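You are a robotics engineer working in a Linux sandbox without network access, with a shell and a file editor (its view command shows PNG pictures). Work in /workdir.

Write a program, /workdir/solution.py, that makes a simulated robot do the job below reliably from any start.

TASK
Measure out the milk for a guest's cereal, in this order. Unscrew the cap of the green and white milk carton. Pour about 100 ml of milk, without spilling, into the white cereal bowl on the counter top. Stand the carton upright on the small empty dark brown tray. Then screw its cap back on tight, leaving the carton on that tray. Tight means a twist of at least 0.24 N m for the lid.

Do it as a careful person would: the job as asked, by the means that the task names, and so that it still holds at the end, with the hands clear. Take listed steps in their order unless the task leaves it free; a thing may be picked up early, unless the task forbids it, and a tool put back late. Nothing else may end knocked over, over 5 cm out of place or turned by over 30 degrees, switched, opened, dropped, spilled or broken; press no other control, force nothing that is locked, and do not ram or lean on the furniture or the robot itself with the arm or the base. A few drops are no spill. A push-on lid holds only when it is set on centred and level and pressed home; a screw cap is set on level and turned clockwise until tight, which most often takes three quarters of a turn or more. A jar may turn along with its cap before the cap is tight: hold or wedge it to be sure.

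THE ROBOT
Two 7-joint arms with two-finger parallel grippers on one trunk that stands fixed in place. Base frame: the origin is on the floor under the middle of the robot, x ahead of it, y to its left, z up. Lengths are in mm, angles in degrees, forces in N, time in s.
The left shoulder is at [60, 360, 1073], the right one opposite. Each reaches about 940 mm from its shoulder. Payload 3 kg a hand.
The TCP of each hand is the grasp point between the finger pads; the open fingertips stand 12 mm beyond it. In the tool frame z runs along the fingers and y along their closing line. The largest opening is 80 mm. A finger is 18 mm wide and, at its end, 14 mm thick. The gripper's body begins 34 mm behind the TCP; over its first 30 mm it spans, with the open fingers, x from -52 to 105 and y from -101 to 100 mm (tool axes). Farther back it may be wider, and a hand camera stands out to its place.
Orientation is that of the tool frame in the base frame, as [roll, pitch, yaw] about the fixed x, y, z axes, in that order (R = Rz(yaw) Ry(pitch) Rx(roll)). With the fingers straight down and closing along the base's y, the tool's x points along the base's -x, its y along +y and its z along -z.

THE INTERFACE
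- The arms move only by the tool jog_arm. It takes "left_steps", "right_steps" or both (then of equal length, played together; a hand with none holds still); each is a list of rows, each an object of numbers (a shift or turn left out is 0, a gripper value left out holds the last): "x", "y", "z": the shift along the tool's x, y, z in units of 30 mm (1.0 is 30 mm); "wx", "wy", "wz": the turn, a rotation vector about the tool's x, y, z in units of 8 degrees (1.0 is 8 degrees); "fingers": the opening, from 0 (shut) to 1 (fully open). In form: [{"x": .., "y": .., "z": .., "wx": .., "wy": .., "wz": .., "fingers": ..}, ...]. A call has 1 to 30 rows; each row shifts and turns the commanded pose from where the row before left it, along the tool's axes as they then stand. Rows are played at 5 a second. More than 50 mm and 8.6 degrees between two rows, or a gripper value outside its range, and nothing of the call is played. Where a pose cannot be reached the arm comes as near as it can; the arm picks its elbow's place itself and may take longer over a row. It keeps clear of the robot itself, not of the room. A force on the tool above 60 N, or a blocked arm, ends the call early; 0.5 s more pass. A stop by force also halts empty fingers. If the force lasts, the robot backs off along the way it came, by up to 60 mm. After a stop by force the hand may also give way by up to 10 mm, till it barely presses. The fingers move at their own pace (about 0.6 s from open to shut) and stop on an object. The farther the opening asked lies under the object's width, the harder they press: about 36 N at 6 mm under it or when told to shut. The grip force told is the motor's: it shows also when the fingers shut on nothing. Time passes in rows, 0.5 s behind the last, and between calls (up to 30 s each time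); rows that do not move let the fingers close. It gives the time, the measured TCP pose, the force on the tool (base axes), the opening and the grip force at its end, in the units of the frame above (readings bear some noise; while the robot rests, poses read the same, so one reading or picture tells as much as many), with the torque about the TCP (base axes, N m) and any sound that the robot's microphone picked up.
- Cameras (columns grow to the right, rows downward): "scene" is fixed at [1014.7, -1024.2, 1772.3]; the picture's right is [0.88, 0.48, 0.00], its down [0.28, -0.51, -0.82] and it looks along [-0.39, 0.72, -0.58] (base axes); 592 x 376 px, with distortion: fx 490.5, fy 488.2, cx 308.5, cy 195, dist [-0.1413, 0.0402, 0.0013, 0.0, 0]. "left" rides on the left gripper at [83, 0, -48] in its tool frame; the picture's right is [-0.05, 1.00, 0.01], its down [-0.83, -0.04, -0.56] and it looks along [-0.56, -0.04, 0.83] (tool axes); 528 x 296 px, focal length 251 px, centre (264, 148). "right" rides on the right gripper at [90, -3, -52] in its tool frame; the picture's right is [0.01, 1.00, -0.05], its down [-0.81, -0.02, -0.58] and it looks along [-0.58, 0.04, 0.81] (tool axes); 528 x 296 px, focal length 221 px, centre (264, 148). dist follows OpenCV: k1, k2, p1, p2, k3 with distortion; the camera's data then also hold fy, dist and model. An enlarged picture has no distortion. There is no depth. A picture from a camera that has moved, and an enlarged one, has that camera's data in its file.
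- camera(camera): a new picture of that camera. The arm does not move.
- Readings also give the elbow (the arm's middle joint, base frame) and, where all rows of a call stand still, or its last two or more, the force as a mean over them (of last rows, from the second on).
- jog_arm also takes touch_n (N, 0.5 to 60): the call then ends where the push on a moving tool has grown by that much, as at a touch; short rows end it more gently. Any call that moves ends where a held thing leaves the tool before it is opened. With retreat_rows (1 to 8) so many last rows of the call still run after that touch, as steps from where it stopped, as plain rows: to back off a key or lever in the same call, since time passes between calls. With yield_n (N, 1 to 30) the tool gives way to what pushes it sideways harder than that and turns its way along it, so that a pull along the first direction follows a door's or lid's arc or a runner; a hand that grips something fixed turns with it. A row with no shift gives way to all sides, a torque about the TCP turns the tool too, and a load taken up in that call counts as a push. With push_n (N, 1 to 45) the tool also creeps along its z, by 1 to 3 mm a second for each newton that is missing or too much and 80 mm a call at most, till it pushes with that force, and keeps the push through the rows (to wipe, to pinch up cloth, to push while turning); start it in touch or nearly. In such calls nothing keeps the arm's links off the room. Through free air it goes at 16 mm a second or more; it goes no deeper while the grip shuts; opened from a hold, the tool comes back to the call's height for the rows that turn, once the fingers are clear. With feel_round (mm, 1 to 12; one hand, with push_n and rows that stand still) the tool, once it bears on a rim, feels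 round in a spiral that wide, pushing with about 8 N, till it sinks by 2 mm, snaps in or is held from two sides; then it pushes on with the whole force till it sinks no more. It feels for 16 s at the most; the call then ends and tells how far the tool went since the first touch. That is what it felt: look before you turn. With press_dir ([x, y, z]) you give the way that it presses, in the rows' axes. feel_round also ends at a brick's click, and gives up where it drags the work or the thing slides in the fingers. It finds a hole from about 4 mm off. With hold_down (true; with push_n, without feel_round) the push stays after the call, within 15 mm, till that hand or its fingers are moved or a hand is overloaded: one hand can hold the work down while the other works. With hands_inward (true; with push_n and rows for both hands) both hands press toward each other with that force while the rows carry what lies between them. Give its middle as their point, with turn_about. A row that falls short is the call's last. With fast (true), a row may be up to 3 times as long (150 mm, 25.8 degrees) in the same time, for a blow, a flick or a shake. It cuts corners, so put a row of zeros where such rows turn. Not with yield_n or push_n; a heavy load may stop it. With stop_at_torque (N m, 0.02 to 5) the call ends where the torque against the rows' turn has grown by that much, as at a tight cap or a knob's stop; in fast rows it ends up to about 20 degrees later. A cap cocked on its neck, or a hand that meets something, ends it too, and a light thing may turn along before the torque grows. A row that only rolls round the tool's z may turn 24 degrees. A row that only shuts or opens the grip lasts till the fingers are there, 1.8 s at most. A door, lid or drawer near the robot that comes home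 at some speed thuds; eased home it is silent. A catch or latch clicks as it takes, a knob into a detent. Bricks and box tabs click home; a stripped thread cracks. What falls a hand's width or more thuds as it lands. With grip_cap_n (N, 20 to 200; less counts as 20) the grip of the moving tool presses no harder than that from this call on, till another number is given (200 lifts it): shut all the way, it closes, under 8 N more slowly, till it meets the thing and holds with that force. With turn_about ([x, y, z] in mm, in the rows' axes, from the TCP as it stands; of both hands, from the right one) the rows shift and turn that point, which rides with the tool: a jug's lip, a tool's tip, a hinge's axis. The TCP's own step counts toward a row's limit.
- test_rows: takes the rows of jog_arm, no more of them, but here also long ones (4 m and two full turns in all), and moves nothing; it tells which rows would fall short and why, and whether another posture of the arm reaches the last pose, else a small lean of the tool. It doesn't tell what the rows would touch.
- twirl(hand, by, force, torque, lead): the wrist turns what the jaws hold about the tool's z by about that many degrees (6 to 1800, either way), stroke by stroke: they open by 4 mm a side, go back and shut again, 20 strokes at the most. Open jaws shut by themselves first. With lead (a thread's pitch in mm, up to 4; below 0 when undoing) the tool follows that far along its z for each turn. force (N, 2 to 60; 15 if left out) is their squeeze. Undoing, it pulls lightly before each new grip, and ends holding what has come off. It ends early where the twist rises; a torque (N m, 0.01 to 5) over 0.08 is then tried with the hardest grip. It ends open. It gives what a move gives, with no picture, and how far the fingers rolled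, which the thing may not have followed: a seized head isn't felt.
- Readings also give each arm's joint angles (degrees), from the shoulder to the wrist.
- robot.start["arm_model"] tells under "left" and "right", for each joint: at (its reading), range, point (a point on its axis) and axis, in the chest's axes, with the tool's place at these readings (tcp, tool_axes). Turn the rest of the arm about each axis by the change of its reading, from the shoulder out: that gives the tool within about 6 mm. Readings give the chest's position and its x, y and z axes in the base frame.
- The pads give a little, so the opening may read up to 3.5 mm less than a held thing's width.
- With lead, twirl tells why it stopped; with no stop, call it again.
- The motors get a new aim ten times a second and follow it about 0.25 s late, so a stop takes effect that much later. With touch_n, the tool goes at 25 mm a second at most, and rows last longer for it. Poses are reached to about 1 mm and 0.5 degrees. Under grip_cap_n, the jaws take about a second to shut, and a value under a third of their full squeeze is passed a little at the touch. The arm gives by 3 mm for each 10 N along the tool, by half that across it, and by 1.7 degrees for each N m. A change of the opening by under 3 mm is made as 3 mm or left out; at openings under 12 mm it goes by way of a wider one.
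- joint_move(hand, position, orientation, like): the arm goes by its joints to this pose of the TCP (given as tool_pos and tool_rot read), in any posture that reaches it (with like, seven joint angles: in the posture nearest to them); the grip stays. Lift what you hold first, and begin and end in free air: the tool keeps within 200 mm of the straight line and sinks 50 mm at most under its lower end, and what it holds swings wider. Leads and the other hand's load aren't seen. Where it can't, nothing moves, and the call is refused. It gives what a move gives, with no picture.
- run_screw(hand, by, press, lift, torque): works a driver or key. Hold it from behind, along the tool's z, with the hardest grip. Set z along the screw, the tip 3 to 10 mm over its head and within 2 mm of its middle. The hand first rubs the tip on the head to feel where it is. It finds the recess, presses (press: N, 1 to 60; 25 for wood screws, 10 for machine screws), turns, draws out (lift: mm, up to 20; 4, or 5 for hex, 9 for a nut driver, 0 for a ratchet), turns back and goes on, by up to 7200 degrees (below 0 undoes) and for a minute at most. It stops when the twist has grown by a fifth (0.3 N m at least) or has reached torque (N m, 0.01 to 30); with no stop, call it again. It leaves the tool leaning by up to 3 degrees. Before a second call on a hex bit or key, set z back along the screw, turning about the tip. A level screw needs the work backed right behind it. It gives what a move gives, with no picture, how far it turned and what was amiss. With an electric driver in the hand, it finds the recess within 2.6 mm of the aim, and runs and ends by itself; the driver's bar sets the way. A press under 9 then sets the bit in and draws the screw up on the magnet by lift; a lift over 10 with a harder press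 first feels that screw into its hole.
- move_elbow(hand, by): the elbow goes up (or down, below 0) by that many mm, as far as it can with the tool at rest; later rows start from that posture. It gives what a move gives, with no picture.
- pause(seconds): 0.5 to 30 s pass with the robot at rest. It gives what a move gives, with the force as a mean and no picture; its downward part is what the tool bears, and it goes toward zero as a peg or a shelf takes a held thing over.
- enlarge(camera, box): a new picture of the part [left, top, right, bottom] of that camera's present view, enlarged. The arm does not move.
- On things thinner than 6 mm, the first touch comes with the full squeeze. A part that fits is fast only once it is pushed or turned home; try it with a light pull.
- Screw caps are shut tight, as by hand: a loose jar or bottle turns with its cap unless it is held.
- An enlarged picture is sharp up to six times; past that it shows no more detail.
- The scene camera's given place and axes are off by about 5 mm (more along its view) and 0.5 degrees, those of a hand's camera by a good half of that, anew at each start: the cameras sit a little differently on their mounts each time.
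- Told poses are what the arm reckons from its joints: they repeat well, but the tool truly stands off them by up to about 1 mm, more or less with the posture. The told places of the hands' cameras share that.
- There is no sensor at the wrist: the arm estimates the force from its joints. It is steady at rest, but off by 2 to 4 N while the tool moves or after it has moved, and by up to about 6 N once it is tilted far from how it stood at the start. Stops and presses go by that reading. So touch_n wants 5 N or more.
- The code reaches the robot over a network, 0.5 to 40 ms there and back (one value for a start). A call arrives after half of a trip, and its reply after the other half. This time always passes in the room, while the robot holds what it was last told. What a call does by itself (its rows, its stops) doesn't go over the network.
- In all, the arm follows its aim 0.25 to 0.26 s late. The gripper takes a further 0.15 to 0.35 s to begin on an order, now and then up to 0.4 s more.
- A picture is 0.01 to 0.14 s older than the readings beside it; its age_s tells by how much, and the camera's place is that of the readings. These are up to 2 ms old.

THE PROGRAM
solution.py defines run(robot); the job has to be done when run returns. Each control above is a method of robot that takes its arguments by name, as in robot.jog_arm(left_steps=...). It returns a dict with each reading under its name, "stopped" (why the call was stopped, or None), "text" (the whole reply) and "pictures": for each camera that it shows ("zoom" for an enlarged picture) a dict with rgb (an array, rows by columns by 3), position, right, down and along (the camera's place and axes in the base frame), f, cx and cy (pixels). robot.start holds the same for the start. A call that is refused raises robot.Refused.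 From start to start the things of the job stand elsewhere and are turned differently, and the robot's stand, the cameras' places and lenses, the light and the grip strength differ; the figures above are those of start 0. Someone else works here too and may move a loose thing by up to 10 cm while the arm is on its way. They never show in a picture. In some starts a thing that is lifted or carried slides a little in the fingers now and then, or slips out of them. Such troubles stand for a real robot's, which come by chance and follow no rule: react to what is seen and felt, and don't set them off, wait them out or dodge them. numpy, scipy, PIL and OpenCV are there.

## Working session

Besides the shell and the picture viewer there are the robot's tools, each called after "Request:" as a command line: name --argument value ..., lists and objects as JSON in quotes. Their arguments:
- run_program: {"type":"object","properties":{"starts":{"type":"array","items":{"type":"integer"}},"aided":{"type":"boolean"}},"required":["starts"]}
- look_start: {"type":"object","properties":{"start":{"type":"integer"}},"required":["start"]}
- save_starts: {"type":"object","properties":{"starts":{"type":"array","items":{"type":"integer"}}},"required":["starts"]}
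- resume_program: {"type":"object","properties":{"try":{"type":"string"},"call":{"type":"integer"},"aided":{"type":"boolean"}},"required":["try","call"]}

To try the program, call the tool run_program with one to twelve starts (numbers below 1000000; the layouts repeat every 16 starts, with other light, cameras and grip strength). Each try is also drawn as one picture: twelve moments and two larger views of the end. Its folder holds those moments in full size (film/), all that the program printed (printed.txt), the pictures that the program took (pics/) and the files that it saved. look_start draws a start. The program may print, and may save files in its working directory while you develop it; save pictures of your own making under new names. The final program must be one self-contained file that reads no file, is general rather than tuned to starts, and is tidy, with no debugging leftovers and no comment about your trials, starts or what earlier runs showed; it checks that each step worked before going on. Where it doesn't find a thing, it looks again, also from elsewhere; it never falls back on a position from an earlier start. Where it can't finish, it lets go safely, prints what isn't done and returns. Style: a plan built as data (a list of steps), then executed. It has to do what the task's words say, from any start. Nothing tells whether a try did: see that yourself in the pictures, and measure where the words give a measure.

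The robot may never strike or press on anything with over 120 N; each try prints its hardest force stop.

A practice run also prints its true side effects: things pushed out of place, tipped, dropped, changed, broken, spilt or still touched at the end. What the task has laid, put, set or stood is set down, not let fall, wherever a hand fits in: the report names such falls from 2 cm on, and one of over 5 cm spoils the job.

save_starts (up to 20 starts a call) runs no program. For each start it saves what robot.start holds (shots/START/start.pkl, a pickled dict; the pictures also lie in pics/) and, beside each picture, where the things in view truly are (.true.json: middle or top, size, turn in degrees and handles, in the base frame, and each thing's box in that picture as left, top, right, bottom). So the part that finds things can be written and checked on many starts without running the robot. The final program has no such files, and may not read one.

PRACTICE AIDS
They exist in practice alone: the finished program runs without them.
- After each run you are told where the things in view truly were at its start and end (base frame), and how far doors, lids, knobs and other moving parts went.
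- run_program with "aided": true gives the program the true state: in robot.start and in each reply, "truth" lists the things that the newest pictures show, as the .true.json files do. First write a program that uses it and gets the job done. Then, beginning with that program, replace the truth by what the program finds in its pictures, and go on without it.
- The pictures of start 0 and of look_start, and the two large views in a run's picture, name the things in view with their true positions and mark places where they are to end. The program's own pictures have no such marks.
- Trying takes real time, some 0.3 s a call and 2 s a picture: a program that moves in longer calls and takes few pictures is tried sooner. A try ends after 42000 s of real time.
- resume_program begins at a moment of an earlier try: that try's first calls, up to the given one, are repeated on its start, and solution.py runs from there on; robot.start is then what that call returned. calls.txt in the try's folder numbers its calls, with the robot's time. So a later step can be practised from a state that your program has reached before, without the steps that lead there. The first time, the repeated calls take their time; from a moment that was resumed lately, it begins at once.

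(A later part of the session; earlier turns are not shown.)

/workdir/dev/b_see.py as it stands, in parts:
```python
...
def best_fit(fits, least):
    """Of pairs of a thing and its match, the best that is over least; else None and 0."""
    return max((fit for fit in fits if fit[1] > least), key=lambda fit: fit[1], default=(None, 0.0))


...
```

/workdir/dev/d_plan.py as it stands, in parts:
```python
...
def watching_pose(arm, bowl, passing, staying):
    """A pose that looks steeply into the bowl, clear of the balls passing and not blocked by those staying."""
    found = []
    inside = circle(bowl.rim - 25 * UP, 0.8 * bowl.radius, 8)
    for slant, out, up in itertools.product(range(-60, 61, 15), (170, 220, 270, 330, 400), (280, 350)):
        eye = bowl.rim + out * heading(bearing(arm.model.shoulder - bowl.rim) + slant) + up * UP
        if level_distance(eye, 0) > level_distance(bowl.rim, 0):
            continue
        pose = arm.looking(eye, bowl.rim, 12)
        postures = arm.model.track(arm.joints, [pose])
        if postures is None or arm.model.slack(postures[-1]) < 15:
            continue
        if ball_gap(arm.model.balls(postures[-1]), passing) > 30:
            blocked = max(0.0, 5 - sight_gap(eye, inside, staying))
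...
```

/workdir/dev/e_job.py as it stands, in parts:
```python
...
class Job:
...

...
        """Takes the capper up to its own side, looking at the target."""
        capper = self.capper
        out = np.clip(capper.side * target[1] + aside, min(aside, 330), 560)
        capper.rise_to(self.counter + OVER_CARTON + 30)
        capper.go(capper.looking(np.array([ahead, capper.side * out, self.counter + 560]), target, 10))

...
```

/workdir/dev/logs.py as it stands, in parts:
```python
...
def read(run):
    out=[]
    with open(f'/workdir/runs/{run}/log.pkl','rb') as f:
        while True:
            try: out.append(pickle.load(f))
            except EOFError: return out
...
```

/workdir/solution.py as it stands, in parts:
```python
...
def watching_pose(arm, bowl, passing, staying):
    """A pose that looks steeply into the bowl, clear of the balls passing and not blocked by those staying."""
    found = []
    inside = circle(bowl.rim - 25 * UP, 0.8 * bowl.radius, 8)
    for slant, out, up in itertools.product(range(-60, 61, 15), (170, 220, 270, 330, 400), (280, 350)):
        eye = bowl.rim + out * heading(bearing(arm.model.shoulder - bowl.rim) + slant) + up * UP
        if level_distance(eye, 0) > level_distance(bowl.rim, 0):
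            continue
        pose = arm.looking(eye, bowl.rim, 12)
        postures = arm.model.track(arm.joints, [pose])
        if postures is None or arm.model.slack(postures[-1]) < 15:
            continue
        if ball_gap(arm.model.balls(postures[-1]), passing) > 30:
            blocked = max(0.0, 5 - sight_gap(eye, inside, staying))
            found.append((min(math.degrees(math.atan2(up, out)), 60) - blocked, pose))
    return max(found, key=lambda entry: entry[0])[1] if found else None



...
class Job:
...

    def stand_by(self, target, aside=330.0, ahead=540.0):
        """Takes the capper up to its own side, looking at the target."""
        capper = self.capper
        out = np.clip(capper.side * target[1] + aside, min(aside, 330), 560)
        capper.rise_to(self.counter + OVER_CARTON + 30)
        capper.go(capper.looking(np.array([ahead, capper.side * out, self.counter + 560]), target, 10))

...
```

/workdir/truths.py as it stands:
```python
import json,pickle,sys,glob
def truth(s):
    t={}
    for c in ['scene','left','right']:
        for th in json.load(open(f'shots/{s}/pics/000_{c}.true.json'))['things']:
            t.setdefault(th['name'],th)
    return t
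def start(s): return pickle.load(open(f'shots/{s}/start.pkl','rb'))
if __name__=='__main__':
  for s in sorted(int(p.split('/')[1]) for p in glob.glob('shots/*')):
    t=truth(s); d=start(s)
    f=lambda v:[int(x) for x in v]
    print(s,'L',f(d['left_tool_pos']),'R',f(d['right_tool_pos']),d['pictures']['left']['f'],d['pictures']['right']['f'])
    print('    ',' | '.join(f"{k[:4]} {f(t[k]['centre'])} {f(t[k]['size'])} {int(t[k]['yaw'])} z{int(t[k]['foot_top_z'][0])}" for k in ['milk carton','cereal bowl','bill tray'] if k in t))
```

```bash
cd /workdir && sed -n 1,296p dev/b_see.py; echo ...; sed -n 358,600p dev/b_see.py
```

```text
def brightness(picture):
    return np.log(picture.rgb.mean(axis=2) + 12)


def balanced(picture):
    """The colours with the cast of the light taken out."""
    rgb = picture.rgb
    most, least = rgb.max(axis=2), rgb.min(axis=2)
    pale = (least > 0.7 * most) & (most < 250) & (most > 0.8 * np.median(most))
    grey = np.median(rgb[pale], axis=0) if pale.sum() > 500 else np.ones(3)
    return cv2.GaussianBlur(rgb * (grey.mean() / grey).astype(np.float32), (0, 0), 0.8)


def greenness(picture):
    red, green, blue = cv2.split(balanced(picture))
    return np.clip(((green - np.maximum(red, blue)) / (green + 20) - 0.06) / 0.14, 0, 1)


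def grid(*axes):
    return np.array(list(itertools.product(*axes)), float)


def climb(score, start, steps):
    """The arguments near start that give the highest score, and that score."""
    start = np.asarray(start, float)
    result = optimize.minimize(lambda x: -score(x), start, method="Nelder-Mead", options=dict(
        initial_simplex=np.vstack([start, start + np.diag(steps)]), xatol=0.05, fatol=1e-3))
    return result.x, -result.fun


def best_fit(fits, least):
    """Of pairs of a thing and its match, the best that is over least; else None and 0."""
    return max((fit for fit in fits if fit[1] > least), key=lambda fit: fit[1], default=(None, 0.0))


def find_lens_error(picture, gap):
    """How far the camera stands off its told place, from the finger pads in a picture in tool axes."""
    face, tip, root, seam = 9.0, 8.3, -7.0, 9.3
    layer = cv2.GaussianBlur(brightness(picture), (0, 0), 0.35 * picture.scale_at(np.zeros(3)))

    def on_pads(across, along):
        return grid([face], [sign * (gap / 2 + y) for sign in (-1, 1) for y in across], along)

    def score(errors):
        def rise(before, after):
            return (picture.sample(layer, after - errors[..., None, :])
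                    - picture.sample(layer, before - errors[..., None, :]))

        along, pad, finger = np.linspace(root + 1, tip - 1, 7), (3, 5, 7), (2, 4, 6, 8, 10.5, 11.7, 13)
        seams = rise(on_pads([seam - 0.5], along), on_pads([seam + 0.5], along))
        tips = np.abs(rise(on_pads(finger, [tip - 0.5]), on_pads(finger, [tip + 0.5])))
        roots = rise(on_pads(pad, [root - 0.5]), on_pads(pad, [root + 0.5]))
        return (2 * np.tanh(seams).mean(axis=-1) + np.tanh(tips).mean(axis=-1) + np.tanh(roots).mean(axis=-1)
                - 0.002 * (errors ** 2).sum(axis=-1))

    errors = grid(*[np.arange(-most, most + 0.1, 0.8) for most in (8, 8, 11.2)])
    return climb(score, errors[score(errors).argmax()], [0.5] * 3)[0]


class Edges:
    """How a layer of a picture changes across given lines in space."""

    def __init__(self, picture, layer, near, blur):
        self.picture = picture
        sigma = max(0.7, blur * picture.scale_at(near))
        soft = cv2.GaussianBlur(layer.astype(np.float32), (0, 0), sigma) * 2.5 * sigma
        self.down, self.right = np.gradient(soft)

    def steps(self, line):
        """For each piece of the line: the layer's step across it, and along it."""
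        middles = (line[..., 1:, :] + line[..., :-1, :]) / 2
        run = np.diff(self.picture.pixels(line), axis=-2)
        run *= (self.picture.shows(middles, 2) / (np.linalg.norm(run, axis=-1) + 1e-6))[..., None]
        right, down = self.picture.sample(self.right, middles), self.picture.sample(self.down, middles)
        return right * run[..., 1] - down * run[..., 0], right * run[..., 0] + down * run[..., 1]

    def inward(self, line):
        """For each piece of a line that runs anticlockwise round a patch: the step up into the patch."""
        return self.steps(line)[0]

    def alignment(self, line, faint):
        """For each piece: 1 if an edge well over faint runs along it, -1 if one runs across it."""
        across, along = self.steps(line)
        return (across ** 2 - 9 * along ** 2) / (across ** 2 + 9 * along ** 2 + faint ** 2)


def arc(centre, radius, facing, span, pieces=16):
    angles = np.radians(facing + np.linspace(-span / 2, span / 2, pieces + 1))
    return centre + radius * np.column_stack([np.cos(angles), np.sin(angles), 0 * angles])


def top_outline(carton, eye):
    """The outline of the carton's green top with its two bands and two flaps, as seen from eye."""
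    along, sides = np.linspace(-0.9, 0.9, 13), []
    for side in range(4):
        out, across = heading(carton.yaw + 90 * side), heading(carton.yaw + 90 * side + 90)
        middle = carton.foot + TOP_HEIGHT * UP + CARTON_HALF * out
        hang = np.full_like(along, BAND_DEPTH) if side % 2 else FLAP_DEPTH * (1 - np.abs(along))
        facing = (eye - middle) @ out > 0
        sides.append(middle + CARTON_HALF * along[:, None] * across - facing * hang[:, None] * UP)
    return np.array(sides)


def spout_match(edges, foot, capped):
    """How well the white collar with the cap or the bare neck on it fits a picture's greenness."""
    facing = bearing(edges.picture.position - foot)
    collar = -edges.inward(arc(foot + (TOP_HEIGHT + 0.6) * UP, COLLAR_RADIUS, facing, 180 if capped else 240))
    if capped:
        upper = edges.inward(arc(foot + CAP_RIM * UP, CAP_RADIUS, facing, 150))
    else:
        upper = -edges.inward(arc(foot + NECK_HEIGHT * UP, NECK_RADIUS, facing + 180, 120))
    return (collar.mean() + upper.mean()) / 2


def fit_carton(pictures, guess, capped, blurs=(4.0, 2.0, 0.8)):
    """The upright carton near the guess that fits the pictures best, and the share of its outline seen.

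    Its height is taken from the pictures only if there are several.
    """
    layers = [greenness(picture) for picture in pictures]
    free = np.array([1, 1, len(pictures) > 1, 1.0])

    def changed(change):
        return Carton(guess.foot + (free * change)[:3], guess.yaw + change[3])

    def outlines(carton):
        return np.array([edges.inward(top_outline(carton, edges.picture.position)).ravel() for edges in views])

    def score(change):
        carton = changed(change)
        spouts = [spout_match(edges, carton.foot, capped) for edges in views if blur < 1]
        return outlines(carton).mean(axis=1).sum() + sum(spouts)

    for blur in blurs:
        views = [Edges(picture, layer, guess.foot + TOP_HEIGHT * UP, blur) for picture, layer in zip(pictures, layers)]
        guess = changed(climb(score, np.zeros(4), [blur, blur, blur, 2 * blur])[0])
    views = [Edges(picture, layer, guess.foot + TOP_HEIGHT * UP, 2.0) for picture, layer in zip(pictures, layers)]
    return guess, (outlines(guess) > 0.25).mean(axis=1).min()


def find_sag(picture, carton):
    """How far the carton has slid down from where it was gripped, by the green on the side that faces the hand."""
    across, sags = np.arange(-8.0, 9), np.arange(60.0)
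    edge = TOP_HEIGHT - (BAND_DEPTH if carton.yaw % 180 else FLAP_DEPTH - across[-1])
    strip = carton.foot + grid([-CARTON_HALF], across, edge - sags).reshape(len(across), len(sags), 3)
    green = (picture.sample(greenness(picture), strip) > 0.4) & picture.shows(strip)
    return max(sags[green.all(axis=0)], default=0.0)


def green_patches(picture, least):
    """Middle (pixels) and area of each green patch of at least so many pixels."""
    _, _, stats, middles = cv2.connectedComponentsWithStats((greenness(picture) > 0.5).astype(np.uint8))
    return [(middle, area) for middle, area in zip(middles[1:], stats[1:, cv2.CC_STAT_AREA]) if area >= least]


def find_carton(pictures, capped, height=None):
    """The upright carton that all pictures show, or None. Without the height of its foot it takes two."""
    first, guesses = pictures[0], []
    levels = [height] if height is not None else first.position[2] - TOP_HEIGHT - np.arange(150, 600, 12)
    layers = [greenness(picture) for picture in pictures]
    for middle, area in green_patches(first, 250):
        for level in levels:
            top = first.on_level(middle, level + TOP_HEIGHT - 5)
            if not 0.35 < area / (2 * CARTON_HALF * first.scale_at(top)) ** 2 < 2.0:
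                continue
            views = [Edges(picture, layer, top, 6.0) for picture, layer in zip(pictures, layers)]
            for yaw in range(0, 180, 15):
                carton = Carton(at_height(top, level), float(yaw))
                match = sum(edges.inward(top_outline(carton, edges.picture.position)).mean() for edges in views)
                guesses.append((match, carton))
    guesses = [carton for _, carton in sorted(guesses, key=lambda entry: -entry[0])[:3]]
    guesses += [carton._replace(yaw=carton.yaw + 90) for carton in guesses[:1]]
    return best_fit([fit_carton(pictures, guess, capped) for guess in guesses], 0.65)[0]


def wears_cap(pictures, carton):
    """Whether the top of the spout is green."""
    top = circle(carton.foot + (CAP_RIM + CAP_HEIGHT) * UP, 0.6 * NECK_RADIUS)
    return np.mean([picture.sample(greenness(picture), top) for picture in pictures]) > 0.6


def cap_places(picture, counter):
    """Where green patches of about the cap's size lie on the counter."""
    places = [(picture.on_level(middle, counter + CAP_HEIGHT / 2), area) for middle, area in green_patches(picture, 20)]
    return [place for place, area in places if picture.shows(circle(place, CAP_RADIUS)).all()
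            and 1 < area / (CAP_RADIUS * picture.scale_at(place)) ** 2 < 6]


def find_cap(picture, floor):
    """The loose cap that a close-up shows lying at the height floor, or None."""
    def place_of(mask):
        return picture.on_level(ndimage.center_of_mass(mask)[::-1], floor + CAP_HEIGHT / 2)

    def outline(middle):
        return picture.covered([np.vstack([circle(middle + side * CAP_HEIGHT / 2 * UP, CAP_RADIUS) for side in (1, -1)])])

    labels, count = ndimage.label(greenness(picture) > 0.5 + picture.hidden)
    if count == 0:
        return None
    patch = (labels == np.bincount(labels[labels > 0]).argmax()).astype(np.uint8)
    cv2.fillConvexPoly(patch, cv2.convexHull(cv2.findNonZero(patch)), 1)
    rough = place_of(patch)
    if np.minimum(outline(rough), patch).sum() < 0.7 * np.maximum(outline(rough), patch).sum():
        return None
    middle = 2 * rough - place_of(outline(rough))
    inner, outer = (np.median(picture.sample(picture.rgb @ [-0.5, 1, -0.5], circle(middle + CAP_HEIGHT / 2 * UP, radius)))
                    for radius in (6, CAP_RADIUS - 1.5))
    return Cap(middle, upright=inner > 0.75 * outer)


class TopView:
    """A picture laid out on a level: rows run along x, columns along y."""

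    CELL = 3.0

    def __init__(self, picture, z):
        xs, ys = np.arange(200, 1150, self.CELL), np.arange(-850, 850, self.CELL)
        self.points = np.stack(np.broadcast_arrays(xs[:, None], ys[None, :], z), axis=-1)
        middle = picture.on_level(picture.size / 2, z)
        layer = cv2.GaussianBlur(brightness(picture), (0, 0), max(0.6, 1.2 * picture.scale_at(middle)))
        along_x, along_y = np.gradient(picture.sample(layer, self.points))
        self.slope = (along_x + 1j * along_y) * picture.shows(self.points, 4)

    def match(self, field, outline, weights):
        """At every cell: the mean of field times weights (both complex) along the outline laid round it."""
        half = int(np.abs(outline).max() / self.CELL) + 4
        kernel = np.zeros((2 * half + 1, 2 * half + 1), complex)
        np.add.at(kernel, tuple(np.round(outline[:, :2] / self.CELL).astype(int).T + half), weights / len(weights))
        return sum(cv2.filter2D(part(field).astype(np.float32), -1, cv2.GaussianBlur(part(kernel).copy(), (0, 0), 0.7))
                   for part in (np.real, np.imag))

    def peaks(self, score, count):
        rows, columns = np.nonzero((score == ndimage.maximum_filter(score, 15)) & (score > 0.05))
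        best = np.argsort(-score[rows, columns])[:count]
        return list(zip(rows[best], columns[best]))


def colours_at(picture, points):
    rgb = balanced(picture)
    return np.stack([picture.sample(rgb[..., channel], points) for channel in range(3)], axis=-1)


def tray_outline(tray, grown=0.0):
    half, corner = TRAY_HALF + grown, 14.0
    sides = [np.column_stack([np.full(11, half[side % 2]), np.linspace(-1, 1, 11) * (half[1 - side % 2] - corner),
                              np.zeros(11)]) @ turn(UP, tray.yaw + 90 * side).T for side in range(4)]
    return tray.middle + np.array(sides)


def is_brown(picture, tray):
    inside = np.median(colours_at(picture, tray_outline(tray, -25).reshape(-1, 3)), axis=0)
    around = np.percentile(colours_at(picture, tray_outline(tray, 20).reshape(-1, 3))[:, 1], 70)
    return inside[0] > 1.12 * inside[1:].max() + 1 and inside[1] < 0.65 * around


def fit_tray(picture, guess, least_seen=0.7):
    """The tray near the guess that fits the picture best, and how well the part in view fits."""
    def changed(change):
        return Tray(guess.middle + at_height(change, 0), guess.yaw + change[2])

    edges = Edges(picture, -brightness(picture), guess.middle, 1.5)
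    change, match = climb(lambda x: np.tanh(2 * edges.inward(tray_outline(changed(x)))).mean(), np.zeros(3), [2] * 3)
    return changed(change), match / max(picture.shows(tray_outline(changed(change))).mean(), least_seen)


def find_tray(picture, counter):
    """The small dark brown tray and how well it fits, or None and 0."""
    view = TopView(picture, counter + TRAY_HEIGHT)
    field = view.slope / (np.abs(view.slope) + 0.15)
    yaws, scores = np.arange(0.0, 180, 5), []
    for yaw in yaws:
        outward = np.repeat(np.exp(1j * np.radians(yaw + 90 * np.arange(4))), 11)
        scores.append(view.match(field, tray_outline(Tray(np.zeros(3), yaw)).reshape(-1, 3), outward))
    best_yaw = yaws[np.argmax(scores, axis=0)]
    guesses = [Tray(view.points[cell], best_yaw[cell]) for cell in view.peaks(np.max(scores, axis=0), 6)]
    return best_fit([fit_tray(picture, guess) for guess in guesses if is_brown(picture, guess)], 0.68)


def is_white(picture, middle):
    points = np.vstack([circle(middle, part * BOWL_RADIUS) for part in (0.3, 0.6, 0.85)])
    if picture.shows(points).mean() < 0.3:
        return False
    inside = colours_at(picture, points[picture.shows(points)])
    around = np.percentile(colours_at(picture, circle(middle, 1.5 * BOWL_RADIUS))[:, 1], 70)
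    return np.median(inside[:, 1]) > 0.55 * around and np.median(inside.min(axis=1) / (inside.max(axis=1) + 1)) > 0.8


def fit_bowl(picture, guess):
    """The bowl near the guess that fits the picture best, and how well the part in view fits."""
    def changed(change):
        return Bowl(guess.rim + at_height(change, 0), BOWL_RADIUS + 2 * math.tanh(change[2] / 2))

    def score(change):
        return np.tanh(np.abs(edges.inward(arc(*changed(change), 0, 360, 60))) / 0.08).mean()

    change = np.zeros(3)
...
```

```bash
cd /workdir && python3 - <<'E'
p='dev/d_plan.py'; s=open(p).read()
s=s.replace("found.append((min(math.degrees(math.atan2(up, out)), 60) - blocked, pose))\n    return max(found, key=lambda entry: entry[0])[1] if found else None\n","found.append((pose, min(math.degrees(math.atan2(up, out)), 50) + 0.01 * out - blocked))\n    return best_fit(found, -np.inf)[0]\n")
open(p,'w').write(s)
p='dev/e_job.py'; s=open(p).read()
s=s.replace("def stand_by(self, target, aside=330.0, ahead=540.0):","def stand_by(self, target, aside=330.0, ahead=585.0):")
open(p,'w').write(s)
E
tail -22 dev/d_plan.py; cat dev/t_plan.py; cat dev/truths.py; nproc
```

```text
    along = (eye + parts * (points - eye)).reshape(-1, 3)
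    return ball_gap(np.column_stack([along, np.zeros(len(along))]), balls)


def watching_pose(arm, bowl, passing, staying):
    """A pose that looks steeply into the bowl, clear of the balls passing and not blocked by those staying."""
    found = []
    inside = circle(bowl.rim - 25 * UP, 0.8 * bowl.radius, 8)
    for slant, out, up in itertools.product(range(-60, 61, 15), (170, 220, 270, 330, 400), (280, 350)):
        eye = bowl.rim + out * heading(bearing(arm.model.shoulder - bowl.rim) + slant) + up * UP
        if level_distance(eye, 0) > level_distance(bowl.rim, 0):
            continue
        pose = arm.looking(eye, bowl.rim, 12)
        postures = arm.model.track(arm.joints, [pose])
        if postures is None or arm.model.slack(postures[-1]) < 15:
            continue
        if ball_gap(arm.model.balls(postures[-1]), passing) > 30:
            blocked = max(0.0, 5 - sight_gap(eye, inside, staying))
            found.append((pose, min(math.degrees(math.atan2(up, out)), 50) + 0.01 * out - blocked))
    return best_fit(found, -np.inf)[0]


import sys,os,time; sys.path.insert(0,'/workdir'); os.chdir('/workdir')
exec(''.join(open('dev/'+f).read() for f in ('a_geom.py','b_pic.py','b_see.py','b_milk.py','c_arm.py','d_plan.py')))
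import truths
np.set_printoptions(precision=0,suppress=True,linewidth=200)
for s in range(16):
    t0=time.time(); d=truths.start(s); T=truths.truth(s)
    M={h:ArmModel(d,h) for h in ('left','right')}
    c=T['milk carton']; z=c['foot_top_z'][0]
    carton=Carton(at_height(c['centre'],z),c['yaw']); bowl=Bowl(at_height(T['cereal bowl']['centre'],z+56),67.5); tray=Tray(at_height(T['bill tray']['centre'],z+12),T['bill tray']['yaw'])
    G=grips(M['right'],carton,bowl)
    print(s,'cap',cap_posture(M['left'],carton.foot) is not None,[(round(g.ease),round(g.yaw)) for g in G])
    seen=set()
    for g in G:
        if round(g.yaw) in seen: continue
        seen.add(round(g.yaw))
        P=pours(M['right'],g.holding,z,bowl)
        S=stands(M['right'],P[0].holding,z,bowl,tray,M['left']) if P else []
        print('    ',round(g.yaw),g.holding,[(round(p.ease),round(p.yaw),p.side) for p in P[:3]],[(round(p.ease),round(p.yaw)) for p in S[:2]],round(time.time()-t0,1))
2cat: dev/truths.py: No such file or directory
```

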